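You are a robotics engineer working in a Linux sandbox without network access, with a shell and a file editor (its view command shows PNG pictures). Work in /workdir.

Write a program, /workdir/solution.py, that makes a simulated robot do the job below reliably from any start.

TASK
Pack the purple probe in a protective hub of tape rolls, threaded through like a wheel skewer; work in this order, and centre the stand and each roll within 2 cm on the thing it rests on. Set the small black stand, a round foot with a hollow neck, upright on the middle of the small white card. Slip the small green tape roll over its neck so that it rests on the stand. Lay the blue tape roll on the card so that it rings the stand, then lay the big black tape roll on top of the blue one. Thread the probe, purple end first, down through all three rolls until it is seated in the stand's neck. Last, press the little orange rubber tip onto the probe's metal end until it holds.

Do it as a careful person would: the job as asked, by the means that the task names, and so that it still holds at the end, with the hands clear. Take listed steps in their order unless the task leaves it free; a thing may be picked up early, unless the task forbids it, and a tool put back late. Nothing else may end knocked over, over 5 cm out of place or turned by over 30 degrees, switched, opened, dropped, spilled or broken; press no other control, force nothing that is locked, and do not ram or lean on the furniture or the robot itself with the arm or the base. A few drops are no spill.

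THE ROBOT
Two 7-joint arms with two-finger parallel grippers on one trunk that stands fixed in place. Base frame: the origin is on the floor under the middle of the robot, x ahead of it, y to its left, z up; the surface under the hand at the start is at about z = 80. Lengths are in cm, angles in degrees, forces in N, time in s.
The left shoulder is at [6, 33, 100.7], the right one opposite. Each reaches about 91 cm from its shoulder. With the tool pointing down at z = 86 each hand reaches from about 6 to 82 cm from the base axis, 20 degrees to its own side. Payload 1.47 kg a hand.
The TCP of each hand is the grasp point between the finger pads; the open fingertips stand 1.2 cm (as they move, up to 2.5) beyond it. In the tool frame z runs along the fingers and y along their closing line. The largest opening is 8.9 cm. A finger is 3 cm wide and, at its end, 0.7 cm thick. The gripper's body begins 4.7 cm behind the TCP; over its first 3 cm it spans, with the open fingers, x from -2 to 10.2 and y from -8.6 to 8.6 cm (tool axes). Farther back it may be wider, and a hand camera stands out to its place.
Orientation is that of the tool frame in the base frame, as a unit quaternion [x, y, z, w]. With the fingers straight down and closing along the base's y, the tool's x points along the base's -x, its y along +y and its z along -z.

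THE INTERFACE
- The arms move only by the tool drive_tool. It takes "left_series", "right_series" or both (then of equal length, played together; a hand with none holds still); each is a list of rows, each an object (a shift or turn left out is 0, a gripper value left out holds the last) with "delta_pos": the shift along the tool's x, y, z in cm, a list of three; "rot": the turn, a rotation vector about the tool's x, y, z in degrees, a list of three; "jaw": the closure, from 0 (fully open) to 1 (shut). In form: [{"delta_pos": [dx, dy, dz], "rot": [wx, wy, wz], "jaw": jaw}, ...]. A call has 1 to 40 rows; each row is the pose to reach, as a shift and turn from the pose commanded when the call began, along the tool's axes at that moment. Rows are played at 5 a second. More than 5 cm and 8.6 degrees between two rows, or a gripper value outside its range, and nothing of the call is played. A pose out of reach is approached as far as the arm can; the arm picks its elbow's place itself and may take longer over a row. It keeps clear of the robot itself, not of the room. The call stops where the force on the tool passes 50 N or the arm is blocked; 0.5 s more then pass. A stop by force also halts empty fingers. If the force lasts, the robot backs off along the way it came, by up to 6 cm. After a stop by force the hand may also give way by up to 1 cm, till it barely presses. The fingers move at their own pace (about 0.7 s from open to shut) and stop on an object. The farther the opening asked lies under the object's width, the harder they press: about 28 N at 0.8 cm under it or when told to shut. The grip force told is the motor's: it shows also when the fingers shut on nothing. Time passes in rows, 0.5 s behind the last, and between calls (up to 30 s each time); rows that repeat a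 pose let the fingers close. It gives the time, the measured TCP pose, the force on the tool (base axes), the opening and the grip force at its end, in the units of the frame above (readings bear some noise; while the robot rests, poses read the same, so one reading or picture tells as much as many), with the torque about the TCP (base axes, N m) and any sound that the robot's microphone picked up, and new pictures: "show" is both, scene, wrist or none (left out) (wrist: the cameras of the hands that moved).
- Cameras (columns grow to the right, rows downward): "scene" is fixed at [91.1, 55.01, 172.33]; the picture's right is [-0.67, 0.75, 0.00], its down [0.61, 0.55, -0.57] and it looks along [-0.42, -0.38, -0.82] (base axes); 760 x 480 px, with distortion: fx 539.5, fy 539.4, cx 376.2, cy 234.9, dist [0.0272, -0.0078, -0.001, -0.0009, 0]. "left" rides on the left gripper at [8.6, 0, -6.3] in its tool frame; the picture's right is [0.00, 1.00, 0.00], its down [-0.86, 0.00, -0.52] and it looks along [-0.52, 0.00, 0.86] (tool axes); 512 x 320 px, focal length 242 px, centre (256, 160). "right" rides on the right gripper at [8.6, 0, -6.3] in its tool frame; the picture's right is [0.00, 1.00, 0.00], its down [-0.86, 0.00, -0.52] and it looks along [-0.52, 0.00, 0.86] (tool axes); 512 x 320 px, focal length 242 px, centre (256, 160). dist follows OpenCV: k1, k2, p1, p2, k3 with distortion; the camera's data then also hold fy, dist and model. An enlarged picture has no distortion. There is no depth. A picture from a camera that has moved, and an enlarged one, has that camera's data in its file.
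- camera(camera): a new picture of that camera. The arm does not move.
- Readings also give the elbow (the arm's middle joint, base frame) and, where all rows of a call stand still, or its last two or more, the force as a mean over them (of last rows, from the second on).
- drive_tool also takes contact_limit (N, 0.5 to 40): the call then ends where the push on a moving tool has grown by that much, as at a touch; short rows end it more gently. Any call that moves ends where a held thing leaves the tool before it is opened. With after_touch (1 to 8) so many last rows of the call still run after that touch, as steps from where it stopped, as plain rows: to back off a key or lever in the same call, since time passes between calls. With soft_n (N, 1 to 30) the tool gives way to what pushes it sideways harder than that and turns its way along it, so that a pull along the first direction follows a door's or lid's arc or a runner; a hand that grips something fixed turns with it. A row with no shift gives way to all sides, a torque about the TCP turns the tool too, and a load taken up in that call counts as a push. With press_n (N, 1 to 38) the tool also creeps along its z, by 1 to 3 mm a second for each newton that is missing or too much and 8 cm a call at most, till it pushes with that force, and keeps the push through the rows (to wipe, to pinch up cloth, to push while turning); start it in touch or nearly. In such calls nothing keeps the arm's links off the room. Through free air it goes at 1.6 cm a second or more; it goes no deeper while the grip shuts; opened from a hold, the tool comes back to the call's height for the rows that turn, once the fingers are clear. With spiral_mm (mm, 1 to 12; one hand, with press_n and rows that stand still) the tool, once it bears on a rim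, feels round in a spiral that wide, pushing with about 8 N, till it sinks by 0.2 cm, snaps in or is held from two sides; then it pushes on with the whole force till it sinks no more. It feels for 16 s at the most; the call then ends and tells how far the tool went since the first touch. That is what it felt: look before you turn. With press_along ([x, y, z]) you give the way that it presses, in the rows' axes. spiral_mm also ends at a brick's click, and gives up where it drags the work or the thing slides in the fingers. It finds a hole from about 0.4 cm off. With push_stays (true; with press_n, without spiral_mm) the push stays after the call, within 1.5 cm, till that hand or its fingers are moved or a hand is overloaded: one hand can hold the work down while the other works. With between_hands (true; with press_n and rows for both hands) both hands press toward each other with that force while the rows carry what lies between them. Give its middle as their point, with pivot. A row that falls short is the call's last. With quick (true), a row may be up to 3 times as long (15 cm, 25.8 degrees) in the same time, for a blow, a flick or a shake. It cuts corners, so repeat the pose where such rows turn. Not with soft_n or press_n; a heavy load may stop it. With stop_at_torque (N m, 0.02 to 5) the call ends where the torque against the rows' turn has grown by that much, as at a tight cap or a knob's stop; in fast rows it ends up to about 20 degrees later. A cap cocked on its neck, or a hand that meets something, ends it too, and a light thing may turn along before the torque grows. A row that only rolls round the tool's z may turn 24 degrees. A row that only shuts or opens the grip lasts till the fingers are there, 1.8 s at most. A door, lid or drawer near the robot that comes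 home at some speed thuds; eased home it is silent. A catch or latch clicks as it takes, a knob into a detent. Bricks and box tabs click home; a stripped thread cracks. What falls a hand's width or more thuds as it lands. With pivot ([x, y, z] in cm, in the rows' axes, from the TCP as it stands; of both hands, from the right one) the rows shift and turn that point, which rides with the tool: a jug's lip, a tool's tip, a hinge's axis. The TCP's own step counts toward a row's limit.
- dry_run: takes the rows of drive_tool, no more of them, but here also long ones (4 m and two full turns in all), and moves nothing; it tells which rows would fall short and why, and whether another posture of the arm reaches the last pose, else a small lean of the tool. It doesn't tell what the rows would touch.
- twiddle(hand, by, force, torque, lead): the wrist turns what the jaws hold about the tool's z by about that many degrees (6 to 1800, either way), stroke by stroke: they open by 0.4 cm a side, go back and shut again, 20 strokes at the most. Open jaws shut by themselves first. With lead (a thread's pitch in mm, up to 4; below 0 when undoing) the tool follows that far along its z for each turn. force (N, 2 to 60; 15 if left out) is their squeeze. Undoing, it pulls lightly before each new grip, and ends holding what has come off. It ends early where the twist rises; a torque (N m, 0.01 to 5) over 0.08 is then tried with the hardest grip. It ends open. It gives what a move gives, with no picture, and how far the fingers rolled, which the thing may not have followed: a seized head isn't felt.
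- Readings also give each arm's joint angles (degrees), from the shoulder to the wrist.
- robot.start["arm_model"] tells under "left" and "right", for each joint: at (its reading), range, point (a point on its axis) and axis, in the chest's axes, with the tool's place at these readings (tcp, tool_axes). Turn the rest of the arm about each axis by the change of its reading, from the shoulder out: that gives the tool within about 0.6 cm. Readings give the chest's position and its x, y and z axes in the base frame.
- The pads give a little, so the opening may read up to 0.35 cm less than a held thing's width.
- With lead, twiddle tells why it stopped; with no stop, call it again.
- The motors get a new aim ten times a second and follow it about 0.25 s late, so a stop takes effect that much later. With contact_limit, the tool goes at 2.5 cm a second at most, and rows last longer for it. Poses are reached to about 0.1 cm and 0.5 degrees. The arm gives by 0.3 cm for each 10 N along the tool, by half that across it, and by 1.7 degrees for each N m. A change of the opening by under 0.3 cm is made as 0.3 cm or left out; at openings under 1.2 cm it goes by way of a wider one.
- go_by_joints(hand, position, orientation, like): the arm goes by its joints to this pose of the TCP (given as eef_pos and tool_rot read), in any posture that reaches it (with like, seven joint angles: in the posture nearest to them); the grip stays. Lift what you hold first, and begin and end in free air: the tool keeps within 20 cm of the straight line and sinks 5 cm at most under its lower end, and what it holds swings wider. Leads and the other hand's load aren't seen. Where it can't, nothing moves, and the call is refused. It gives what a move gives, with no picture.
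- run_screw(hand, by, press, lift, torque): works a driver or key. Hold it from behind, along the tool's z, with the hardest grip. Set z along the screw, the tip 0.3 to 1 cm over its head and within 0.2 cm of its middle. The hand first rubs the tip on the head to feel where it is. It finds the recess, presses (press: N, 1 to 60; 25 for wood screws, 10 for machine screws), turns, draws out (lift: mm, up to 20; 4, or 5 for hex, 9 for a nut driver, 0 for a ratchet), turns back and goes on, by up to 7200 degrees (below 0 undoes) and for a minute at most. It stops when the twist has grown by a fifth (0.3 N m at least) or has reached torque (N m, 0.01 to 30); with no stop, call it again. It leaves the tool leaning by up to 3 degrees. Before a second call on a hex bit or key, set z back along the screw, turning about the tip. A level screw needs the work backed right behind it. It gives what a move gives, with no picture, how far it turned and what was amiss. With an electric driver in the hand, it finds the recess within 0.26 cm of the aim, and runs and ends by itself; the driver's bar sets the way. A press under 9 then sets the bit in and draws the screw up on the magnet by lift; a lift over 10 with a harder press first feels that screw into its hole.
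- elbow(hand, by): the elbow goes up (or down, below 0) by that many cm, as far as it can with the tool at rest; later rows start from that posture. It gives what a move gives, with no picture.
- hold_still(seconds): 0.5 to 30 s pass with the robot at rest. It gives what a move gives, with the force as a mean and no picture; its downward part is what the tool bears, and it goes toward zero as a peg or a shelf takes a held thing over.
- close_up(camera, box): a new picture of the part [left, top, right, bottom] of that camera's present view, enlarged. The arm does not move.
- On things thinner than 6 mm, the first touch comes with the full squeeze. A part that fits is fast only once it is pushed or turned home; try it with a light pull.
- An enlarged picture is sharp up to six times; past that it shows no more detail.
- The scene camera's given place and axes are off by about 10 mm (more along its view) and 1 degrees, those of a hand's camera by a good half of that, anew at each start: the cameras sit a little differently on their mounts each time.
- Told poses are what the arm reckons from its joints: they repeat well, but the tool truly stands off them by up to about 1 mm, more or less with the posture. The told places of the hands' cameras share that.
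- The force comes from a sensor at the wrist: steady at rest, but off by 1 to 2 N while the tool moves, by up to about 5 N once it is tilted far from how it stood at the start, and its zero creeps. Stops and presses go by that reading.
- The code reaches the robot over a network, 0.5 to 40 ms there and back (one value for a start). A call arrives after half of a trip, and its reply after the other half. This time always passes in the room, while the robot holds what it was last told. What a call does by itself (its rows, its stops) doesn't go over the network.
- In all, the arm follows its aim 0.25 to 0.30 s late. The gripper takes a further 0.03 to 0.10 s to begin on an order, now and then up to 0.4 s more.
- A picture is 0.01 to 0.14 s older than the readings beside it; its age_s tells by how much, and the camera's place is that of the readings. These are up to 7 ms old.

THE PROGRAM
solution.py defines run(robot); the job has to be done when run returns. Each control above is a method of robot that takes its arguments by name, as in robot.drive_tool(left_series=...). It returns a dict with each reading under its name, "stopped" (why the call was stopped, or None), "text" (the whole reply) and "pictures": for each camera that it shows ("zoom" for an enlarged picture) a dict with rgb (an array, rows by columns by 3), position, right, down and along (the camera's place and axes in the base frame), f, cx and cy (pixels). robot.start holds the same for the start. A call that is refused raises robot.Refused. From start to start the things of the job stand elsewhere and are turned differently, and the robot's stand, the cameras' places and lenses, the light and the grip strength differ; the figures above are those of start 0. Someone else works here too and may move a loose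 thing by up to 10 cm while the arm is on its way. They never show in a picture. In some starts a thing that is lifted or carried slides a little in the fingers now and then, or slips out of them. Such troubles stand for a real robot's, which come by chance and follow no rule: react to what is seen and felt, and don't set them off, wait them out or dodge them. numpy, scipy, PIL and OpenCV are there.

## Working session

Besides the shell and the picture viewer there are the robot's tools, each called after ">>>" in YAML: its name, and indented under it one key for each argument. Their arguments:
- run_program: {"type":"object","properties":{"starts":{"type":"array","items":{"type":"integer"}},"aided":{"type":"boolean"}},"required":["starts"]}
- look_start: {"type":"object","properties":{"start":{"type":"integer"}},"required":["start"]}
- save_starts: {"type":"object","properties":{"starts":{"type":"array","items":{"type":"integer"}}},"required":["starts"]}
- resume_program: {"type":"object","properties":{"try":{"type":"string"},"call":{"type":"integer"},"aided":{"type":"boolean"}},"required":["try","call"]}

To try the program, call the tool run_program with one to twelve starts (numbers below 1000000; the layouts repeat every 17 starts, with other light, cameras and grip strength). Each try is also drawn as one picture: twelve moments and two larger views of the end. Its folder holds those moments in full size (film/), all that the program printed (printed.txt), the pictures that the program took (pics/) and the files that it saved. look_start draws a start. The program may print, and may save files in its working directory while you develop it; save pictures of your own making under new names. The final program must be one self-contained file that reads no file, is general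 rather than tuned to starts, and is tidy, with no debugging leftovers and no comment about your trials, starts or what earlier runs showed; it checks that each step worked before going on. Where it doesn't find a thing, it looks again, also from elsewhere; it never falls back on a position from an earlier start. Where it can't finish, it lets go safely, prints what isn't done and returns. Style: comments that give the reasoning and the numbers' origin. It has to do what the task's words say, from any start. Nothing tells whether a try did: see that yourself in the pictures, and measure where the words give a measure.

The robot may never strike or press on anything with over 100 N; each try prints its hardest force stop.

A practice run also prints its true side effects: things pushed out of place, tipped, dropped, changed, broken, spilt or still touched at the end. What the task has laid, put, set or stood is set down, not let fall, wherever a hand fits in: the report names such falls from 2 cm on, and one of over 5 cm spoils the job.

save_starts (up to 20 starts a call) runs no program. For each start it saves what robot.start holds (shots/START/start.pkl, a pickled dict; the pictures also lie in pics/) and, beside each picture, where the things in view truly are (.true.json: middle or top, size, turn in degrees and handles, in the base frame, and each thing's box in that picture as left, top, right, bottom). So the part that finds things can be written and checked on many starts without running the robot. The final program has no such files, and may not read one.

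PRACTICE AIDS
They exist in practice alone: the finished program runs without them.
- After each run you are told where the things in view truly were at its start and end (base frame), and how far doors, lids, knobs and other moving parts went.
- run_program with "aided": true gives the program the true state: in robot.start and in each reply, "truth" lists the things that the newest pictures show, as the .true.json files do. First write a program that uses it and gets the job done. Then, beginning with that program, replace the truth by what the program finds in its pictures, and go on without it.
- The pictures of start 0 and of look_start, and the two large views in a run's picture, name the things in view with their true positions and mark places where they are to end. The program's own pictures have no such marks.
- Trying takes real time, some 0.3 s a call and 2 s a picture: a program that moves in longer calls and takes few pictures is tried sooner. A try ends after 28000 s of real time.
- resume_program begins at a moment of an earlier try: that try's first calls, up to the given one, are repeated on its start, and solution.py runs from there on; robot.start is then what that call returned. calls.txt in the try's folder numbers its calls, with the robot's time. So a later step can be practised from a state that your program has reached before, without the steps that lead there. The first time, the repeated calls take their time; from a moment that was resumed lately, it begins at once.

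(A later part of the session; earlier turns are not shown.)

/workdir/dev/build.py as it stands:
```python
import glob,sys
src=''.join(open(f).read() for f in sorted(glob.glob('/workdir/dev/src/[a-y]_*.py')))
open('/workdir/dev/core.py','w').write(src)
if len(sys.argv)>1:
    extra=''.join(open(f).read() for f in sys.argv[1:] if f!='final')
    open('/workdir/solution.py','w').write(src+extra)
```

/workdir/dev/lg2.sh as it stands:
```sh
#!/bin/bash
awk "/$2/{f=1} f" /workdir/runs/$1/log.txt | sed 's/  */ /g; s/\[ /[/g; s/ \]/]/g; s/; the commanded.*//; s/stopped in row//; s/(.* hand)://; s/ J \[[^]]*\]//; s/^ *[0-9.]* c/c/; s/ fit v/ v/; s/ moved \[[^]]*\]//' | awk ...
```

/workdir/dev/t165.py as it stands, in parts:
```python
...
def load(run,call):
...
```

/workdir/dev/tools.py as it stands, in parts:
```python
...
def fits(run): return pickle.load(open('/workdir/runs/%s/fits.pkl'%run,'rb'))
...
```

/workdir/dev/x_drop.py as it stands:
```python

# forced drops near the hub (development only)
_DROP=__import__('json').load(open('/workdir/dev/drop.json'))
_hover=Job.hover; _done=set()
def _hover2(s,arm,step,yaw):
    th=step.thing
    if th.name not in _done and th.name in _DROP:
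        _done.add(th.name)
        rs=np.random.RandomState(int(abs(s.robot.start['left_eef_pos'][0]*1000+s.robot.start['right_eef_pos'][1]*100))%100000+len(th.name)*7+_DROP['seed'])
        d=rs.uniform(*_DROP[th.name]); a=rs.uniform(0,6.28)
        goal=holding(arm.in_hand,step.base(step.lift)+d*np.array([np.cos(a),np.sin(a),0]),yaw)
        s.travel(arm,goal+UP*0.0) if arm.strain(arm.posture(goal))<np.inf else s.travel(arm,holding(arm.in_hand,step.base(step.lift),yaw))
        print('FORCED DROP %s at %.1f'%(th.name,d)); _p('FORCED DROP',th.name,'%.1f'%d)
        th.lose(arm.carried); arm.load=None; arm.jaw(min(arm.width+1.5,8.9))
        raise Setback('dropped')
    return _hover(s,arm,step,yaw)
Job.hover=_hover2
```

```bash
cd /workdir; for s in 3 7 11; do echo == $s; dev/lg2.sh 061_start$s "FORCED" 32 | grep -v "plan_yaw\|inspect" ; done
```

```text
== 3
c64 FORCED TOPPLE [45.87 -26.53 84.13] [0.5 0.85 0.16]
c65 mv l 2 [48.52 -21.99 85.02] w 5.51 F [-0.6 0.7 0.] 
c66 mv l 8 [50.48 -18.59 91.5] w 5.51 F [-0.8 0.5 -0.1] 
c66 > search stand
c67 mv l 8 [50.52 -18.57 105.96] w 5.51 F [-0.2 0.9 -0.1] 
c68 mv l 0 [29.95 48.01 108.03] w 5.51 F [0.1 0.5 -0.8] 
c69 mv r 13 [43.21 -24.26 108.2] w 8.89 F [-0.4 -0.2 -0.2] 
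c71 v33 confirm stand q 0.94 [47.79 -27.77 82.71] tilt 0.0 ERR [0.09 0.03 0.01] ttilt 0
c71 v33 confirm stand q 0.94 [47.79 -27.75 82.81] tilt 0.2 ERR [0.09 0.05 0.11] ttilt 0
c71 > pick stand 
c71 > plan_grasp stand 
c71 grasp right [47.79 -27.77 85.28] -160.35988562254238 [0.01 0.01 0.] 4.0 5.5 cpu 2.1
c72 mv r 8 [47.8 -27.73 94.95] w 8.89 F [-0.4 -0.1 0.] 
c73 mv r 2 [47.8 -27.73 94.95] w 5.47 F [-0.3 -0.1 0.] 
c74 v34 confirm stand q 0.97 [47.75 -27.81 82.72] tilt 0.0 ERR [0.05 -0.01 0.02] ttilt 0
c74 v34 confirm stand q 0.98 [47.78 -27.8 82.78] tilt 0.1 ERR [0.08 -0. 0.08] ttilt 0
c75 mv r 7 contact=5 [47.78 -27.8 88.83] w 5.47 F [-0.6 -0.1 0.] 
c76 v35 confirm stand q 0.94 [47.79 -27.82 82.73] tilt 0.0 ERR [0.09 -0.02 0.03] ttilt 0
c76 v35 confirm stand q 0.93 [47.8 -27.82 82.75] tilt 0.1 ERR [0.1 -0.02 0.05] ttilt 0
c76 > grab right stand 
c77 mv r 17 contact=5 [47.79 -27.85 85.28] w 5.47 F [-0.4 0. 0.] 
c78 mv r 2 [47.79 -27.83 85.28] w 2.7 F [-0.4 0. 0.1] 
c79 mv r 5 [47.74 -27.82 86.27] w 2.7 F [-0.5 -0.1 -3.8] 
c79 -> True
c79 > set_down right 
c79 -> 195
c80 mv r 19 [40.3 5.97 88.36] w 2.7 F [-0.3 -0.2 -3.8] 
c81 v36 confirm card q 1.00 [39.98 -3.56 80.] tilt 0.0 ERR [0.08 -0.06 0.] ttilt 0
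c81 v36 confirm card q 1.00 [39.97 -3.58 79.97] tilt 0.1 ERR [0.07 -0.08 -0.03] ttilt 0
c82 mv r 8 [40.01 -3.59 88.34] w 2.7 F [-0.4 -0.2 -3.8] 
== 7
c57 FORCED TOPPLE [46.06 -13.47 83.87] [0.5 0.85 0.17]
c58 mv l 2 [48.7 -8.94 84.8] w 5.56 F [-1. -0.5 0.] 
c59 mv l 8 [50.67 -5.47 91.49] w 5.56 F [-0.8 -0.3 -0.1] 
c59 > search stand
c60 mv l 8 [50.66 -5.48 105.93] w 5.56 F [-0.6 -0.4 -0.2] 
c61 mv l 0 [30.01 47.97 107.96] w 5.56 F [0.2 0.2 0.3] 
c62 mv r 18 [43.09 -11.26 107.95] w 8.88 F [0.1 0.3 -0.1] 
c64 v30 confirm stand q 0.97 [44.36 -14.06 82.73] tilt 0.0 ERR [-0.04 -0.26 0.03] ttilt 0
c64 v30 confirm stand q 0.97 [44.37 -14.05 82.91] tilt 0.2 ERR [-0.03 -0.25 0.21] ttilt 0
c64 > pick stand 
c64 > plan_grasp stand 
c64 grasp right [44.36 -14.06 85.3] -179.44069839458132 [-0. 0. 0.] 4.0 5.5 cpu 2.1
c65 mv r 0 [44.42 -14.04 105.99] w 8.88 F [0. 0.1 0.4] 
c66 mv r 7 [44.3 -14.08 94.95] w 8.88 F [0.1 -0.5 0.1] 
c67 mv r 2 [44.3 -14.08 94.95] w 5.48 F [-0.1 -0.6 0.4] 
c68 v31 confirm stand q 0.94 [44.35 -14. 82.74] tilt 0.0 ERR [-0.05 -0.2 0.04] ttilt 0
c68 v31 confirm stand q 0.93 [44.37 -14.01 82.76] tilt 0.1 ERR [-0.03 -0.21 0.06] ttilt 0
c69 mv r 7 contact=5 [44.33 -14.05 88.84] w 5.48 F [-0.3 -0.3 0.4] 
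c70 v32 confirm stand q 0.97 [44.35 -13.98 82.75] tilt 0.0 ERR [-0.05 -0.18 0.05] ttilt 0
c70 v32 confirm stand q 0.98 [44.37 -13.98 82.77] tilt 0.1 ERR [-0.03 -0.18 0.07] ttilt 0
c70 > grab right stand 
c71 mv r 17 contact=5 [44.37 -13.95 85.31] w 5.48 F [-0.2 -0.4 0.2] 
c72 mv r 2 [44.37 -13.92 85.34] w 2.64 F [0. 0.8 0.9] 
c73 mv r 5 [44.31 -13.95 86.32] w 2.64 F [-0.2 -0.2 -3.5] 
c73 -> True
c73 > set_down right 
c73 -> 180
c74 mv r 6 [41.46 -11.74 94.42] w 2.64 F [-0.3 -0.2 -4.] 
c75 v33 confirm card q 1.00 [41.32 -2.96 80.01] tilt 0.0 ERR [-0.08 -0.26 0.01] ttilt 0
c75 v33 confirm card q 1.00 [41.3 -2.93 79.93] tilt 0.2 ERR [-0.1 -0.23 -0.07] ttilt 0
== 11
c63 FORCED TOPPLE [50.89 -5.64 84.19] [0.49 0.85 0.17]
c64 mv l 2 [53.5 -1.1 85.13] w 5.45 F [-0.9 0.5 -0.3] 
c65 mv l 8 [55.46 2.34 91.61] w 5.45 F [-1.1 0.4 -0.5] 
c65 > search stand
c66 mv l 8 [55.39 2.38 106.01] w 5.45 F [-1.2 0.8 -0.6] 
c67 mv l 0 [29.96 48. 107.97] w 5.45 F [-0.2 0.1 0.1] 
c68 mv r 22 [48.03 -3.1 108.03] w 8.87 F [0. 0.1 -0.1] 
c70 v32 confirm stand q 0.94 [50.95 -5.33 82.77] tilt 0.0 ERR [0.05 0.17 0.07] ttilt 0
c70 v32 confirm stand q 0.94 [50.96 -5.31 82.93] tilt 0.2 ERR [0.06 0.19 0.23] ttilt 0
c70 > pick stand 
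c70 > plan_grasp stand 
c70 grasp right [50.95 -5.33 85.34] -178.82135532654934 [0.01 0.01 0.] 4.0 5.5 cpu 2.2
c71 mv r 0 [51. -5.32 105.95] w 8.87 F [-0.4 0.4 -0.3] 
c72 mv r 7 [50.9 -5.33 95.12] w 8.87 F [-0.1 -0.1 -0.2] 
c73 mv r 2 [50.88 -5.35 95.14] w 5.48 F [-0.2 0. 0.] 
c74 v33 confirm stand q 0.95 [50.99 -5.4 82.78] tilt 0.0 ERR [0.09 0.1 0.08] ttilt 0
c74 v33 confirm stand q 0.95 [51.01 -5.4 82.81] tilt 0.1 ERR [0.11 0.1 0.11] ttilt 0
c75 mv r 7 contact=5 [51.05 -5.39 88.75] w 5.48 F [-0.2 0. 0.1] 
c76 v34 confirm stand q 0.97 [50.97 -5.38 82.79] tilt 0.0 ERR [0.07 0.12 0.09] ttilt 0
c76 v34 confirm stand q 0.97 [50.98 -5.38 82.8] tilt 0.0 ERR [0.08 0.12 0.1] ttilt 0
c76 > grab right stand 
c77 mv r 16 contact=5 [50.98 -5.44 85.42] w 5.48 F [-0.1 -0.1 0.1] 
c78 mv r 2 [50.99 -5.45 85.43] w 2.67 F [0.1 -0.5 0.4] 
c79 mv r 5 [50.98 -5.38 86.36] w 2.67 F [-0.1 0. -3.8] 
c79 -> True
c79 > set_down right 
c79 -> 180
c80 mv r 11 [46.33 9.95 94.57] w 2.67 F [-0.3 -0.2 -3.7] 
c81 v35 confirm card q 1.00 [49.38 13. 80.05] tilt 0.0 ERR [0.08 0.1 0.05] ttilt 0
c81 v35 confirm card q 1.00 [49.37 13. 79.99] tilt 0.4 ERR [0.07 0.1 -0.01] ttilt 0
```

```bash
cd /workdir/dev; cat drop.json; echo '{"seed": 11, "rubber tip": [7.0, 9.0], "probe": [8.0, 10.0]}' > drop.json; python3 build.py hook.py x_drop.py
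```

```text
{"seed":1,"blue roll":[5,12],"probe":[3,12],"rubber tip":[9,14],"green roll":[5,10],"stand":[5,10],"black roll":[10,14]}
```

>>> run_program:
  starts: [16,12,13,2,0,14]
  aided: true

```text
start 16: the program ran to its end; ended at 1018 s after 507 calls; force stops 0; side effects: none; picture: runs/062_start16/film.png
truly, at the start (base frame, cm): probe stand middle [75.1, 5.5, 82.7], turned -130.0 degrees; test log card middle [54.2, 17.6, 80.0], turned -113.0 degrees; insulating tape middle [64.6, 42.5, 80.9], turned 93.0 degrees; masking tape middle [68.7, 19.9, 81.2], turned 75.0 degrees; duct tape middle [53.0, -44.6, 82.4], turned 162.0 degrees; touch probe middle [50.6, -10.0, 80.8], turned -90.0 degrees; probe stand well top [75.1, 5.5, 80.8], turned -130.0 degrees; rubber tip middle [68.0, -2.0, 81.1], turned -90.0 degrees; log button middle [73.7, -23.5, 85.2], slid to -0.0 (shut 0.0, open 0.4); meter switch middle [76.3, -16.7, 85.7], turned to 60.0 degrees (shut 0.0, open 60.0); tare button middle [77.5, -21.3, 85.2], slid to -0.0 (shut 0.0, open 0.4); clear button middle [77.5, -25.7, 85.2], slid to -0.0 (shut 0.0, open 0.4); unit dial middle [76.3, -30.3, 85.7], turned to -40.0 degrees (shut -40.0, open 40.0); plus jog button middle [74.2, 37.3, 85.6], slid to -0.0 (shut 0.0, open 0.4); minus jog button middle [74.2, 41.3, 85.6], slid to -0.0 (shut 0.0, open 0.4); stop knob middle [79.3, 34.9, 87.9], slid to 0.0 (shut 0.0, open 0.8)
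truly, at the end (base frame, cm): probe stand middle [54.4, 17.5, 82.8], turned -122.0 degrees; test log card middle [54.2, 17.6, 80.0], turned -113.0 degrees; insulating tape middle [54.4, 17.6, 82.3], turned 41.0 degrees; masking tape middle [54.4, 17.6, 81.3], turned 77.0 degrees; duct tape middle [54.5, 17.4, 85.0], turned 169.0 degrees; touch probe middle [54.5, 17.7, 87.3], turned -140.0 degrees; probe stand well top [54.4, 17.5, 80.9], turned -122.0 degrees; rubber tip middle [54.5, 17.7, 93.8], turned -145.0 degrees
truly, parts that move: log button slides from 0 (shut) to 4 (open) mm: -0 at the start, -0 to -0 on the way, -0 at the end; meter switch turns from 0 (shut) to 60 (open) degrees: 60 at the start, 60 to 60 on the way, 60 at the end; tare button slides from 0 (shut) to 4 (open) mm: -0 at the start, -0 to -0 on the way, -0 at the end; clear button slides from 0 (shut) to 4 (open) mm: -0 at the start, -0 to -0 on the way, -0 at the end; unit dial turns from -40 (shut) to 40 (open) degrees: -40 at the start, -40 to -40 on the way, -40 at the end; plus jog button slides from 0 (shut) to 4 (open) mm: -0 at the start, -0 to -0 on the way, -0 at the end; minus jog button slides from 0 (shut) to 4 (open) mm: -0 at the start, -0 to -0 on the way, -0 at the end; stop knob slides from 0 (shut) to 8 (open) mm: 0 at the start, 0 to 0 on the way, 0 at the end
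set the stand on the card: done
slip the green roll over its neck: done
lay the blue roll round the stand: done
lay the black roll on the blue one: done
FORCED DROP probe at 8.4
dropped; trying again
seat the probe in the neck: done
FORCED DROP rubber tip at 7.1
dropped; trying again
the rubber tip could not be taken; trying again
lay the black roll on the blue one: not yet
lay the black roll on the blue one: done
seat the probe in the neck: done
press the rubber tip onto the probe: done
All steps are done.

start 12: the program ran to its end; ended at 515 s after 261 calls; force stops 0; side effects: none; picture: runs/062_start12/film.png
truly, at the start (base frame, cm): probe stand middle [67.3, 3.0, 82.7], turned -66.0 degrees; test log card middle [49.8, 12.8, 80.0], turned -133.0 degrees; insulating tape middle [65.0, 15.6, 80.9], turned -104.0 degrees; masking tape middle [53.7, 50.0, 81.2], turned 68.0 degrees; duct tape middle [54.4, -41.6, 82.4], turned -105.0 degrees; touch probe middle [50.6, -15.0, 80.8], turned -90.0 degrees; probe stand well top [67.3, 3.0, 80.8], turned -66.0 degrees; rubber tip middle [68.0, -7.0, 81.1], turned -90.0 degrees; log button middle [73.7, -28.5, 85.2], slid to -0.0 (shut 0.0, open 0.4); meter switch middle [76.3, -21.7, 85.7], turned to 60.0 degrees (shut 0.0, open 60.0); tare button middle [77.5, -26.3, 85.2], slid to -0.0 (shut 0.0, open 0.4); clear button middle [77.5, -30.7, 85.2], slid to -0.0 (shut 0.0, open 0.4); unit dial middle [76.3, -35.3, 85.7], turned to -40.0 degrees (shut -40.0, open 40.0)
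truly, at the end (base frame, cm): probe stand middle [49.9, 12.8, 82.8], turned -68.0 degrees; test log card middle [49.8, 12.8, 80.0], turned -133.0 degrees; insulating tape middle [50.1, 12.9, 82.3], turned -105.0 degrees; masking tape middle [49.6, 12.8, 81.3], turned 64.0 degrees; duct tape middle [49.7, 12.9, 85.0], turned -105.0 degrees; touch probe middle [50.0, 12.9, 87.3], turned 42.0 degrees; rubber tip middle [50.0, 12.9, 93.8], turned -95.0 degrees
truly, parts that move: log button slides from 0 (shut) to 4 (open) mm: -0 at the start, -0 to -0 on the way, -0 at the end; meter switch turns from 0 (shut) to 60 (open) degrees: 60 at the start, 60 to 60 on the way, 60 at the end; tare button slides from 0 (shut) to 4 (open) mm: -0 at the start, -0 to -0 on the way, -0 at the end; clear button slides from 0 (shut) to 4 (open) mm: -0 at the start, -0 to -0 on the way, -0 at the end; unit dial turns from -40 (shut) to 40 (open) degrees: -40 at the start, -40 to -40 on the way, -40 at the end; plus jog button slides from 0 (shut) to 4 (open) mm: -0 at the start, -0 to -0 on the way, -0 at the end; stop knob slides from 0 (shut) to 8 (open) mm: 0 at the start, 0 to 0 on the way, 0 at the end; minus jog button slides from 0 (shut) to 4 (open) mm: -0 at the start, -0 to -0 on the way, -0 at the end
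set the stand on the card: done
slip the green roll over its neck: done
lay the blue roll round the stand: done
lay the black roll on the blue one: done
FORCED DROP probe at 10.0
dropped; trying again
seat the probe in the neck: not yet
seat the probe in the neck: done
FORCED DROP rubber tip at 7.7
dropped; trying again
press the rubber tip onto the probe: done
All steps are done.

start 13: the program ran to its end; ended at 509 s after 253 calls; force stops 0; side effects: none; picture: runs/062_start13/film.png
truly, at the start (base frame, cm): probe stand middle [71.5, -0.3, 82.7], turned 135.0 degrees; test log card middle [53.0, -4.8, 80.0], turned 51.0 degrees; insulating tape middle [57.2, 11.3, 80.9], turned -84.0 degrees; masking tape middle [57.5, 42.7, 81.2], turned 77.0 degrees; duct tape middle [56.7, -39.1, 82.4], turned -18.0 degrees; touch probe middle [45.6, -20.0, 80.8], turned -90.0 degrees; probe stand well top [71.5, -0.3, 80.8], turned 135.0 degrees; rubber tip middle [63.0, -12.0, 81.1], turned -90.0 degrees; plus jog button middle [69.2, 27.3, 85.6], slid to -0.0 (shut 0.0, open 0.4); minus jog button middle [69.2, 31.3, 85.6], slid to -0.0 (shut 0.0, open 0.4); meter switch middle [71.3, -26.7, 85.7], turned to 60.0 degrees (shut 0.0, open 60.0); stop knob middle [74.3, 24.9, 87.9], slid to 0.0 (shut 0.0, open 0.8); log button middle [68.7, -33.5, 85.2], slid to -0.0 (shut 0.0, open 0.4); sweep button middle [69.2, 35.7, 85.6], slid to -0.0 (shut 0.0, open 0.4); tare button middle [72.5, -31.3, 85.2], slid to -0.0 (shut 0.0, open 0.4); home button middle [69.2, 39.7, 85.6], slid to -0.0 (shut 0.0, open 0.4)
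truly, at the end (base frame, cm): probe stand middle [53.3, -4.8, 82.8], turned 142.0 degrees; test log card middle [53.0, -4.8, 80.0], turned 51.0 degrees; insulating tape middle [53.5, -5.0, 82.3], turned -87.0 degrees; masking tape middle [53.0, -4.7, 81.3], turned 82.0 degrees; duct tape middle [53.2, -5.0, 85.0], turned -17.0 degrees; touch probe middle [53.3, -4.7, 87.3], turned -113.0 degrees
truly, parts that move: plus jog button slides from 0 (shut) to 4 (open) mm: -0 at the start, -0 to -0 on the way, -0 at the end; minus jog button slides from 0 (shut) to 4 (open) mm: -0 at the start, -0 to -0 on the way, -0 at the end; meter switch turns from 0 (shut) to 60 (open) degrees: 60 at the start, 60 to 60 on the way, 60 at the end; stop knob slides from 0 (shut) to 8 (open) mm: 0 at the start, 0 to 0 on the way, 0 at the end; log button slides from 0 (shut) to 4 (open) mm: -0 at the start, -0 to -0 on the way, -0 at the end; sweep button slides from 0 (shut) to 4 (open) mm: -0 at the start, -0 to -0 on the way, -0 at the end; tare button slides from 0 (shut) to 4 (open) mm: -0 at the start, -0 to -0 on the way, -0 at the end; home button slides from 0 (shut) to 4 (open) mm: -0 at the start, -0 to -0 on the way, -0 at the end
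set the stand on the card: done
slip the green roll over its neck: done
the blue roll slipped out of the fingers; trying again
lay the blue roll round the stand: done
the black roll slipped out of the fingers; trying again
lay the black roll on the blue one: done
FORCED DROP probe at 10.0
dropped; trying again
seat the probe in the neck: done
FORCED DROP rubber tip at 7.9
dropped; trying again
press the rubber tip onto the probe: done
All steps are done.

start 2: the program ran to its end; ended at 392 s after 206 calls; force stops 0; side effects: probe on the floor; picture: runs/062_start2/film.png
truly, at the start (base frame, cm): probe stand middle [72.5, 26.4, 82.8], turned 88.0 degrees; test log card middle [44.8, 9.5, 80.0], turned -179.0 degrees; insulating tape middle [62.5, 11.2, 80.9], turned -23.0 degrees; masking tape middle [49.4, 27.8, 81.2], turned 111.0 degrees; duct tape middle [45.7, -44.0, 82.4], turned -84.0 degrees; touch probe middle [45.6, -10.0, 80.8], turned -90.0 degrees; probe stand well top [72.6, 26.4, 80.9], turned 88.0 degrees; plus jog button middle [69.2, 37.3, 85.6], slid to -0.0 (shut 0.0, open 0.4); minus jog button middle [69.2, 41.3, 85.6], slid to -0.0 (shut 0.0, open 0.4); sweep button middle [69.2, 45.7, 85.6], slid to -0.0 (shut 0.0, open 0.4); stop knob middle [74.3, 34.9, 87.9], slid to 0.0 (shut 0.0, open 0.8); rubber tip middle [63.0, -2.0, 81.1], turned -90.0 degrees; home button middle [69.2, 49.7, 85.6], slid to -0.0 (shut 0.0, open 0.4); go button middle [69.2, 53.7, 85.6], slid to -0.0 (shut 0.0, open 0.4); speed dial middle [73.9, 47.3, 86.1], turned to 40.0 degrees (shut -40.0, open 40.0); log button middle [68.7, -23.5, 85.2], slid to -0.0 (shut 0.0, open 0.4)
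truly, at the end (base frame, cm): probe stand middle [44.8, 9.5, 82.8], turned 80.0 degrees; test log card middle [44.8, 9.5, 80.0], turned -179.0 degrees; insulating tape middle [45.1, 9.3, 82.3], turned -21.0 degrees; masking tape middle [44.6, 9.5, 81.3], turned 112.0 degrees; duct tape middle [44.7, 9.5, 85.0], turned -80.0 degrees; touch probe middle [22.6, 16.8, 0.8], turned -120.0 degrees; probe stand well top [44.8, 9.5, 80.9], turned 80.0 degrees
truly, parts that move: plus jog button slides from 0 (shut) to 4 (open) mm: -0 at the start, -0 to -0 on the way, -0 at the end; minus jog button slides from 0 (shut) to 4 (open) mm: -0 at the start, -0 to -0 on the way, -0 at the end; sweep button slides from 0 (shut) to 4 (open) mm: -0 at the start, -0 to -0 on the way, -0 at the end; stop knob slides from 0 (shut) to 8 (open) mm: 0 at the start, 0 to 0 on the way, 0 at the end; home button slides from 0 (shut) to 4 (open) mm: -0 at the start, -0 to -0 on the way, -0 at the end; go button slides from 0 (shut) to 4 (open) mm: -0 at the start, -0 to -0 on the way, -0 at the end; speed dial turns from -40 (shut) to 40 (open) degrees: 40 at the start, 40 to 40 on the way, 40 at the end; log button slides from 0 (shut) to 4 (open) mm: -0 at the start, -0 to -0 on the way, -0 at the end
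set the stand on the card: done
slip the green roll over its neck: done
lay the blue roll round the stand: done
lay the black roll on the blue one: done
FORCED DROP probe at 9.5
dropped; trying again
Stopped: the probe is nowhere to be seen.
Not done: seat the probe in the neck; press the rubber tip onto the probe.

start 0: the program ran to its end; ended at 550 s after 281 calls; force stops 0; side effects: none; picture: runs/062_start0/film.png
truly, at the start (base frame, cm): probe stand middle [69.8, 9.5, 82.7], turned -131.0 degrees; test log card middle [55.7, 7.7, 80.0], turned 77.0 degrees; insulating tape middle [49.7, 24.5, 80.9], turned 8.0 degrees; masking tape middle [60.2, 51.9, 81.2], turned -163.0 degrees; duct tape middle [45.9, -38.3, 82.4], turned 58.0 degrees; touch probe middle [45.6, -10.0, 80.8], turned -90.0 degrees; probe stand well top [69.8, 9.5, 80.8], turned -131.0 degrees; rubber tip middle [63.0, -2.0, 81.1], turned -90.0 degrees; meter switch middle [71.3, -16.7, 85.7], turned to 60.0 degrees (shut 0.0, open 60.0); log button middle [68.7, -23.5, 85.2], slid to -0.0 (shut 0.0, open 0.4)
truly, at the end (base frame, cm): probe stand middle [55.8, 7.7, 82.8], turned -126.0 degrees; test log card middle [55.7, 7.7, 80.0], turned 77.0 degrees; insulating tape middle [56.0, 7.7, 82.3], turned 6.0 degrees; masking tape middle [55.6, 7.8, 81.3], turned -167.0 degrees; duct tape middle [55.8, 7.7, 85.0], turned 66.0 degrees; touch probe middle [55.8, 7.8, 87.3], turned 55.0 degrees
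truly, parts that move: meter switch turns from 0 (shut) to 60 (open) degrees: 60 at the start, 60 to 60 on the way, 60 at the end; log button slides from 0 (shut) to 4 (open) mm: -0 at the start, -0 to -0 on the way, -0 at the end; stop knob slides from 0 (shut) to 8 (open) mm: 0 at the start, 0 to 0 on the way, 0 at the end; plus jog button slides from 0 (shut) to 4 (open) mm: -0 at the start, -0 to -0 on the way, -0 at the end; minus jog button slides from 0 (shut) to 4 (open) mm: -0 at the start, -0 to -0 on the way, -0 at the end; turntable turns from 0 (shut) to 90 (open) degrees: 90 at the start, 90 to 90 on the way, 90 at the end; sweep button slides from 0 (shut) to 4 (open) mm: -0 at the start, -0 to -0 on the way, -0 at the end; force plate slides from 0 (shut) to 0 (open) mm: -0 at the start, -0 to -0 on the way, -0 at the end
set the stand on the card: done
slip the green roll over its neck: done
lay the blue roll round the stand: done
lay the black roll on the blue one: done
FORCED DROP probe at 10.0
dropped; trying again
seat the probe in the neck: not yet
seat the probe in the neck: done
FORCED DROP rubber tip at 8.9
dropped; trying again
Stopped: the rubber tip is nowhere to be seen.
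Not done: press the rubber tip onto the probe.

start 14: the program ran to its end; ended at 438 s after 226 calls; force stops 0; side effects: none; picture: runs/062_start14/film.png
truly, at the start (base frame, cm): probe stand middle [70.4, 4.5, 82.7], turned -111.0 degrees; test log card middle [47.1, 4.8, 80.0], turned 170.0 degrees; insulating tape middle [57.9, 17.4, 80.9], turned -24.0 degrees; masking tape middle [54.3, 32.1, 81.2], turned -44.0 degrees; duct tape middle [52.1, -36.7, 82.4], turned 45.0 degrees; touch probe middle [45.6, -15.0, 80.8], turned -90.0 degrees; probe stand well top [70.4, 4.5, 80.8], turned -111.0 degrees; rubber tip middle [63.0, -7.0, 81.1], turned -90.0 degrees; log button middle [68.7, -28.5, 85.2], slid to -0.0 (shut 0.0, open 0.4); meter switch middle [71.3, -21.7, 85.7], turned to 60.0 degrees (shut 0.0, open 60.0)
truly, at the end (base frame, cm): probe stand middle [47.1, 4.8, 82.8], turned -114.0 degrees; test log card middle [47.2, 4.7, 80.0], turned 170.0 degrees; insulating tape middle [47.3, 4.8, 82.3], turned -17.0 degrees; masking tape middle [47.0, 4.9, 81.3], turned -46.0 degrees; duct tape middle [47.4, 5.1, 85.0], turned 47.0 degrees; touch probe middle [47.0, 4.9, 87.3], turned 146.0 degrees; probe stand well top [47.1, 4.8, 80.9], turned -114.0 degrees
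truly, parts that move: log button slides from 0 (shut) to 4 (open) mm: -0 at the start, -0 to -0 on the way, -0 at the end; meter switch turns from 0 (shut) to 60 (open) degrees: 60 at the start, 60 to 60 on the way, 60 at the end; plus jog button slides from 0 (shut) to 4 (open) mm: -0 at the start, -0 to -0 on the way, -0 at the end; stop knob slides from 0 (shut) to 8 (open) mm: 0 at the start, 0 to 0 on the way, 0 at the end; turntable turns from 0 (shut) to 90 (open) degrees: 90 at the start, 90 to 90 on the way, 90 at the end; force plate slides from 0 (shut) to 0 (open) mm: -0 at the start, -0 to -0 on the way, -0 at the end; minus jog button slides from 0 (shut) to 4 (open) mm: -0 at the start, -0 to -0 on the way, -0 at the end; sweep button slides from 0 (shut) to 4 (open) mm: -0 at the start, -0 to -0 on the way, -0 at the end
set the stand on the card: done
slip the green roll over its neck: done
lay the blue roll round the stand: done
lay the black roll on the blue one: done
FORCED DROP probe at 8.5
dropped; trying again
seat the probe in the neck: done
FORCED DROP rubber tip at 7.6
dropped; trying again
press the rubber tip onto the probe: done
All steps are done.
```

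```bash
cd /workdir; dev/lg2.sh 062_start0 "FORCED DROP rubber" 70 | cut -c1-110; ls runs/062_start0/film
```

```text
c218 FORCED DROP rubber tip 8.9
c219 mv l 2 [62.72 13.16 98.77] w 3.04 F [-0.1 0.3 -0.6] 
c219 < press_on RAISED Setback('dropped')
c219 > search rubber tip
c220 mv l 14 [58.51 13.17 108.08] w 3.04 F [-0.1 0.2 -0.5] 
c221 > examine rubber tip 
c222 mv l 3 [58.58 13.17 106.17] w 3.04 F [-0.1 0.3 -0.4] 
c224 mv l 0 [48.04 14.99 106.01] w 3.04 F [0.2 0.3 -0.6] 
c225 mv l 4 [48.1 14.96 101.62] w 3.04 F [0. 0.1 -0.4] 
c227 mv l 10 [55.34 0.21 101.36] w 3.04 F [-0.3 0. -0.7] 
c229 mv l 12 [63.36 22.92 104.42] w 3.04 F [-0.4 0.1 -0.3] 
c230 -> False
c231 mv l 9 [57.83 21.95 108.18] w 3.04 F [-0.1 0.4 -0.4] 
c233 mv l 13 [41.86 0.11 108.07] w 3.04 F [0. 0.2 -0.3] 
c235 mv l 19 [43.93 42.01 108.16] w 3.04 F [-0.2 0. -0.6] 
c237 mv r 18 [57.9 -22.15 108.16] w 3.19 F [-0.1 -0.2 -0.2] 
c239 mv r 12 [43.76 -42.06 108.06] w 3.19 F [0.5 -0.2 -0.3] 
c241 mv r 0 [30. -48. 107.98] w 3.19 F [0.5 -0.1 -0.6] 
c242 mv l 17 [62.77 10.4 104.26] w 3.04 F [0. 0.2 -0.3] 
c244 mv l 6 [61.94 19.36 104.29] w 3.04 F [0. 0.2 -0.2] 
c246 mv l 13 [46.08 -2.79 104.45] w 3.04 F [0. 0. -0.4] 
c248 mv l 19 [47.96 39.34 104.13] w 3.04 F [-0.2 -0.2 -0.1] 
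c250 mv r 25 [61.89 -24.71 104.32] w 3.19 F [0.2 0. -0.1] 
c252 mv r 12 [47.85 -44.66 104.4] w 3.19 F [0.1 -0.2 0.] 
c254 mv l 28 [62.66 15.95 104.35] w 3.04 F [-0.1 0.2 -0.5] 
c256 mv l 6 [61.97 24.72 104.28] w 3.04 F [-0.1 0.3 -0.4] 
c258 mv r 0 [30. -47.98 108.] w 3.19 F [0.6 -0.1 -0.1] 
c259 mv l 13 [46.01 2.73 104.42] w 3.04 F [-0.1 0.1 -0.2] 
c261 mv l 19 [47.97 44.72 104.44] w 3.04 F [0. 0.4 -0.1] 
c262 > examine rubber tip 
c263 mv l 15 [76.03 28.56 106.14] w 3.04 F [0.2 0.4 -0.3] 
c266 mv l 10 [65.75 27.45 101.91] w 3.04 F [0. 0.6 -0.6] 
c269 mv l 13 [75.67 16.88 101.77] w 3.04 F [-0.2 0. -0.7] 
c272 mv l 12 [76.43 41.05 103.98] w 3.04 F [0.1 0.4 -0.5] 
c274 -> False
c275 mv r 20 [62.08 -19.35 104.29] w 3.19 F [0.3 -0.6 -0.9] 
c277 mv r 12 [48.05 -39.24 104.43] w 3.19 F [0.2 -0.2 -0.3] 
c278 < search RAISED Stuck('the rubber tip is nowhere to be seen')
c279 mv l 11 [55.96 41.03 106.01] w 3.04 F [0.2 0.2 -0.5] 
c280 mv l 0 [30. 48. 108.03] w 3.04 F [-0.1 0.3 -0.3] 
c281 mv r 0 [29.97 -48. 108.] w 3.19 F [-0.1 -0.2 -0.6] 
00_0s.png
01_29s.png
02_50s.png
03_77s.png
04_105s.png
05_137s.png
06_172s.png
07_219s.png
08_282s.png
09_353s.png
10_455s.png
11_550s.png
```

View /workdir/runs/062_start0/film.png

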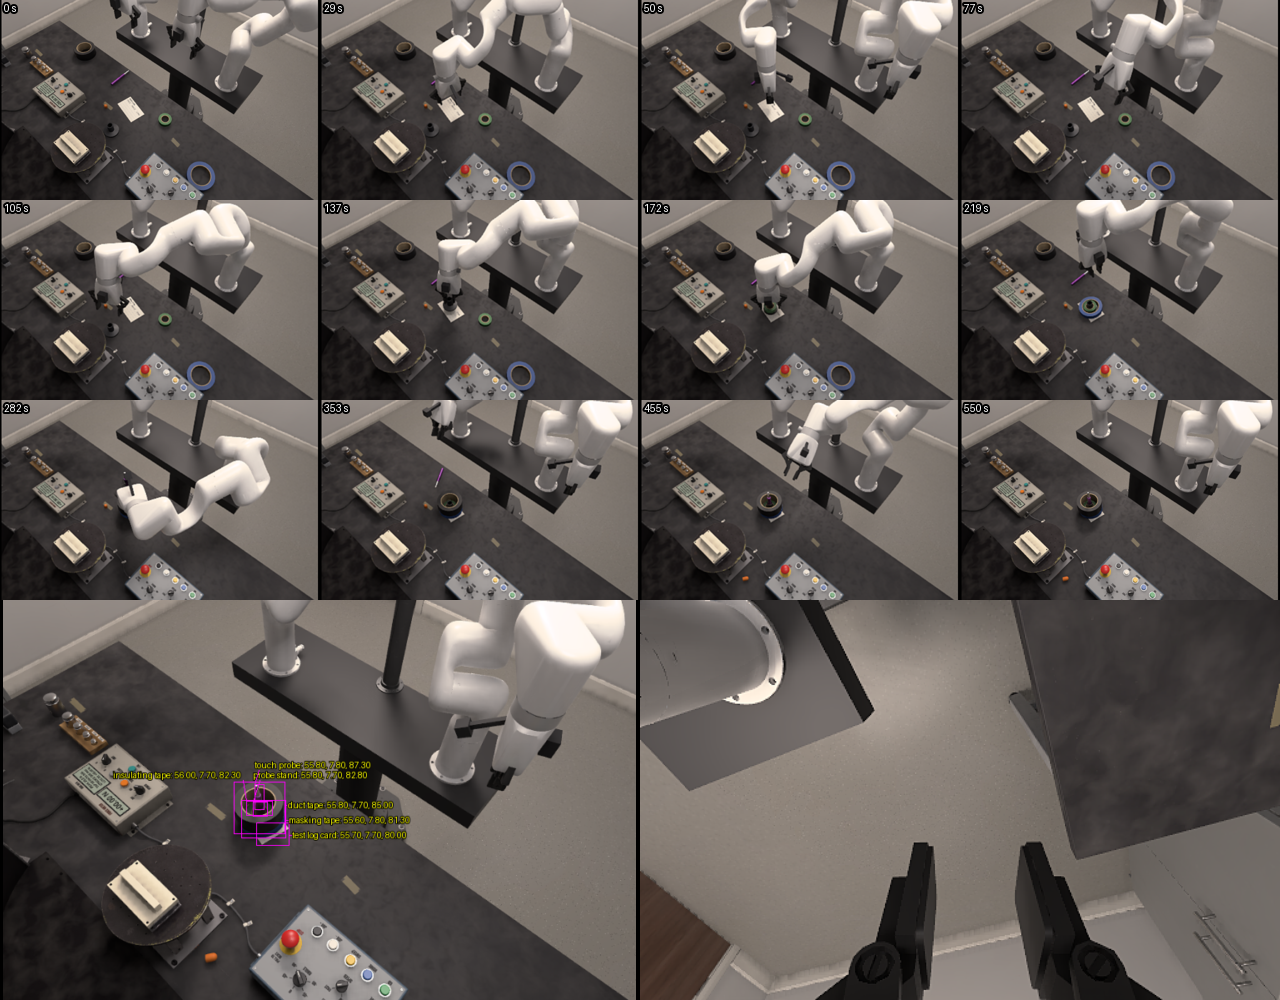

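```bash
cd /workdir; python3 - <<'EOF'
import pickle,numpy as np
np.set_printoptions(suppress=True,precision=2)
F=pickle.load(open('runs/062_start0/fits.pkl','rb'))
L=[f for f in F if f['name']=='rubber tip'][-23:]
for f in sorted(L,key=lambda f:-f['q'])[:5]: print(f['ns'],f['who'],f['pose'][0]+f['pose'][1][:,2]*1.08,f['pose'][1][:,2],round(f['q'],2))
EOF
grep -n "BENCH_HIGH" dev/src/*.py; grep -a "knob \[" runs/062_start0/log.txt | tail -1
```

```text
[105, 107, 109, 111] examine [77.53 31.99 82.09] [0. 0. 1.] 0.0
[105, 107, 109, 111] examine [77.53 31.99 82.09] [0.71 0.   0.71] 0.0
[105, 107, 109, 111] examine [77.53 31.99 82.09] [0.35 0.61 0.71] 0.0
[105, 107, 109, 111] examine [77.53 31.99 82.09] [-0.35  0.61  0.71] 0.0
[105, 107, 109, 111] examine [77.53 31.99 82.09] [-0.71  0.    0.71] 0.0
dev/src/f_cell.py:8:BENCH_LOW, BENCH_HIGH = np.array([28.0, -70.0]), np.array([84.0, 70.0])  # what the hands can reach
dev/src/f_cell.py:162:            seeds = card_seeds(view, BENCH_LOW, BENCH_HIGH, self.table)
dev/src/f_cell.py:168:            seeds = ring_seeds(thing, view, BENCH_LOW, BENCH_HIGH, self.table)
dev/src/f_cell.py:175:        return (np.all((point[:2] > BENCH_LOW) & (point[:2] < BENCH_HIGH))
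dev/src/f_cell.py:279:            if norm(points - middle).max() < 2.4 and np.all(middle[:2] < BENCH_HIGH + 5):
dev/src/f_cell.py:313:                               for seed in card_seeds(view, BENCH_LOW, BENCH_HIGH, self.table + rise)[::2]]
  74.9 c40    knob [74.22 34.81 80.03]
```

```bash
cd /workdir; python3 dev/build.py final; awk 'length>120{print FILENAME": "FNR}' solution.py; grep -n -i -E "open\(|pickle|truth|hook|debug|trial|TODO" solution.py; sed -n '/^class Handler/,/def close_in/p' solution.py; sed -n '/def put_down/,/^ROUNDS/p' solution.py; sed -n '/    def do(self/,/def work/p' solution.py
```

```text
class Handler(Cell):
    """Taking things, watching them in the fingers, and letting them go."""

    def __init__(self, robot):
        super().__init__(robot)
        self.bad_grasps = []  # the arm and the tool pose of each grasp that has failed
        self.used_spots = []  # where things have been set aside

    def grasps(self, thing, pose, grip, opening):
        """Tool poses in which the thing, lying so, can be held, with what each costs beyond reach and room.

        It is held in the middle of the pads, or as far toward their lowest corner as it takes to
        keep the fingers 0.15 cm over the bench, or over whatever else the thing lies on.
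        """
        reach = finger_reach(grip.width)
        spot, lowest = pose.along(grip.height), pose.to_world(thing.points)[:, 2].min()
        floor = 0.15 + (lowest if lowest > self.table + 0.5 else self.table)
        for yaw, tilt, side in product(np.arange(0, 360, 7.5), grip.tilts, {grip.offset, -grip.offset}):
            R = swing(UP, pose.axis) @ attitude(heading(pose.axis) + yaw, tilt)
            if angle(R[:, 2], -UP) < 70:
                corner = np.array([np.clip(-15 * R[2, 0], -1.5, 1.5), 0, 1.15])
                headroom = spot[2] - R[2, 1] * side - abs(R[2, 1]) * (opening / 2 + 0.7) - floor
                inset = max(1 + headroom / (R @ corner)[2], 0)
                if inset < 0.82:
                    tool = Pose(spot - R @ ([0, side, reach - 1.15] + inset * corner), R)
                    yield tool, abs(tilt - grip.tilts[0]) / 60 + 4 * inset ** 2

    def failures(self, arm, tool):
        """How often this arm has failed with a grasp like this one."""
        return sum(other is arm and norm(tool.p - bad.p) < 1.5 and norm(rotvec(tool.R.T @ bad.R)) < 25
                   for other, bad in self.bad_grasps)

    def cheapest(self, options, skip=(), drawback=lambda result: 0):
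        """The best of (arm, tool poses, skin, cost, result) by reach, room and turn of the hand.
        A load is best kept low, and a change of posture on the way would take it high up.
        The `drawback` is a further cost that takes long to reckon."""
        rated = []
        for arm, poses, skin, cost, result in options:
            cost += norm(rotvec(arm.pose.R.T @ poses[0].R)) / 400
            room = min(self.room(pose.to_world(skin), skip) for pose in poses)
            if room > 0.15 and cost < np.inf and poses[0].to_world(skin)[:, 2].min() > self.table - 0.05:
                rated.append((cost + 3 * max(1 - room / 2.5, 0) ** 2, arm, poses, result))
        best = np.inf, None
        for cost, arm, poses, result in sorted(rated, key=lambda option: option[0]):
            if cost < best[0]:
                cost += max(arm.strain(arm.posture(pose)) for pose in poses)
                cost += 3 if cost < best[0] and arm.load and not arm.gets_to(poses[-1]) else 0
                cost += drawback(result) if cost < best[0] else 0
                best = min(best, (cost, result), key=lambda option: option[0])
        if best[1] is None:
            raise NoRoom("there is no room for the hand")
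        return best[1]

    def plan_grasp(self, thing, pose, goal, gone=()):
        """Choose the arm and the grasp; given a goal, the arm has to stand the thing there too.
        The things that will be `gone` by then take up no room."""
        options, at_goal = [], {}
        for rank, grip in enumerate(grip for grip in thing.grips if goal is None or not grip.makeshift):
            for opening, penalty in ((grip.opening, 0), (grip.width + 1.0, 1)):
                skin = hand_skin(opening)
                for arm, (tool, cost) in product(self.arms, self.grasps(thing, pose, grip, opening)):
                    in_hand = tool.inverse @ pose
                    kind = arm, grip, round(in_hand.axis[0], 2), round(in_hand.p[1], 1)
                    if kind not in at_goal:
                        at_goal[kind] = 0 if goal is None else min(
                            arm.strain(arm.posture(holding(in_hand, goal, yaw))) for yaw in range(0, 360, 45))
                    cost += 2.5 * rank + penalty + at_goal[kind] + norm(tool.p - arm.model_points[0]) / 40
                    cost += (0, 1, 3, np.inf)[min(self.failures(arm, tool), 3)] + 2 * arm.given_up.count(thing)
                    poses = [tool, tool + -3 * tool.axis, tool + -9 * tool.axis]
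                    options.append((arm, poses, skin, cost, (arm, tool, grip, opening)))
        return self.cheapest(options, skip=[thing, *gone])

    def handy(self, thing, pose, site, spare):
        """Whether the thing, lying so, can be taken for its step with the hub built up on that site,
        and with so much room to spare."""
        hub = Solid(tubes=[(0, self.blue.height + self.black.height + spare, 0, self.black.radius + spare),
                           (0, WELL + self.probe.height + spare, 0, self.probe.radius + spare)])
        if hub.distance(pose.to_world(thing.skin) - site).min() < 0:
            return False
        self.fixtures.append((hub, Pose(site)))
        try:
            return bool(self.plan_grasp(thing, pose, site + 10 * UP, gone=self.things[:self.things.index(thing)]))
        except NoRoom:
            return False
        finally:
            self.fixtures.pop()

    def pick(self, thing, goal=None):
        """Take the thing and lift it off; gives the arm that holds it."""
        for _ in range(4):
            if not thing.pose:
                self.search(thing)
            arm, tool, grip, opening = self.plan_grasp(thing, thing.pose, goal)
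            tool = self.close_in(arm, thing, tool, opening)
            if tool and self.grab(arm, thing, grip, tool):
                return arm
            self.back_off(arm)
        thing.lose()
        raise Setback(f"the {thing.name} could not be taken")

    def close_in(self, arm, thing, tool, opening):
    def put_down(self, arm):
        """Set the load on a free spot nearby that both arms reach, so that it is handy there. The probe
        is laid down, and so is the tip if the hand holds it crosswise."""
        thing, skin, here = arm.load, self.skin(arm), arm.load.middle(arm.carried)
        axis = arm.in_hand.axis
        lean = rotvec(swing(axis, -UP if thing.rings or angle(axis, -UP) < 40 else axis * [1, 1, 0]))
        # Past 70 degrees the hand would meet the bench; a toppled stand rocks onto its foot by itself.
        rest = rot(unit(lean) * min(norm(lean), 70))
        size, hub = max(thing.radius, thing.height / 2), self.card.pose or self.card.last_pose
        spots = [spot for spot in self.knob + FREE_SPOTS
                 if self.room(spot[None] + UP) > size + 4 and norm(spot - hub.p) > size + 13]

        def cost(spot):
            stretch = max(norm((spot - each.model_points[0])[:2]) for each in self.arms)
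            crowding = 14 - self.room(spot[None] + UP)  # a leaning hand takes up about 12 cm
            brink = self.knob[0] - BENCH_FRONT + 12 - spot[0]  # what falls may roll about that far
            repeats = sum(norm(spot - used) < 5 for used in self.used_spots)
            return norm(spot - here) / 20 + np.maximum([stretch - 60, crowding, brink], 0).sum() / 4 + repeats

        options = []
        for spot, yaw in product(sorted(spots, key=cost)[:12], range(0, 360, 30)):
            R = attitude(yaw) @ rest
            tool = Pose(spot - R @ thing.middle(arm.in_hand), R)
            tool += (self.table - tool.to_world(skin)[:, 2].min()) * UP
            options.append((arm, [tool, tool + 6 * UP], skin, cost(spot), tool))
        tool = self.cheapest(options, drawback=lambda tool: 5 * (not self.handy(thing, tool @ arm.in_hand, hub.p, 2.5)))
        self.travel(arm, tool + 3.5 * UP)
        arm.feel(tool + -1.5 * UP, TOUCH)
        self.release(arm)
        self.used_spots.append(thing.middle())
        thing.lose()

    def set_aside(self, thing, spare=()):
        """Move the thing to a free spot. If no hand gets at it, its tallest neighbour goes first."""
        try:
            arm = self.pick(thing)
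        except NoRoom:
            neighbours = [other for other in (self.green, self.blue, self.black, self.probe)
                          if other.pose and other not in (thing, *spare)
                          and norm((other.middle() - thing.middle())[:2]) < 14]
            if not neighbours:
                thing.lose()
                raise Setback(f"no hand gets at the {thing.name}") from None
            neighbour = max(neighbours, key=lambda other: other.top()[2])
            self.set_aside(neighbour, (thing, *spare))
            self.search(neighbour)
            thing.lose()
            return self.set_aside(thing, (neighbour, *spare))
        # The probe may droop when it is held by an end, so it first goes well over the hub.
        if thing is self.probe and arm.pose.p[2] > self.table + 6:
            arm.line(arm.pose + 9 * UP)
        self.put_down(arm)


# ---------------------------------------------------------------------------- the job

ROUNDS = 24  # six steps, and three more attempts for each
    def do(self, step):
        """Take the thing to its seat, and look at it there. What would be in the way goes first."""
        later = self.steps[self.steps.index(step) + 1:]
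        in_the_way = [other.thing for other in later[:-1] if other.done()]
        if not in_the_way and step.thing in (self.blue, self.black):
            # The big rolls come to lie up to 0.4 cm off the stand's axis.
            in_the_way = [other.thing for other in later
                          if not self.handy(other.thing, other.thing.pose, self.stand.pose.p, 0.4)]
        if in_the_way:
            return self.set_aside(max(in_the_way, key=lambda thing: thing.top()[2]))
        try:
            arm = self.pick(step.thing, step.base(step.lift + 1))
        except NoRoom:
            if step.thing is self.blue and norm((self.blue.middle() - step.base())[:2]) < 1.5:
                return self.nudge(step)
            return self.set_aside(step.thing)
        (self.press_on if step.thing is self.tip else self.set_down)(arm, step)
        if not self.confirm(arm, step.thing, step.thing.pose):
            step.thing.lose()

    def work(self):
```

```bash
cd /workdir; ls; wc solution.py; md5sum solution.py; ls runs | tail -20
```

```text
dev
pics
runs
shots
solution.py
start0
 1739 11401 89103 solution.py
a37f45e5ca7600d03a3cbafa3c1a030e  solution.py
060_start233
060_start234
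060_start235
060_start236
060_start237
060_start238
060_start239
060_start240
060_start241
060_start242
060_start243
061_start11
061_start3
061_start7
062_start0
062_start12
062_start13
062_start14
062_start16
062_start2
```

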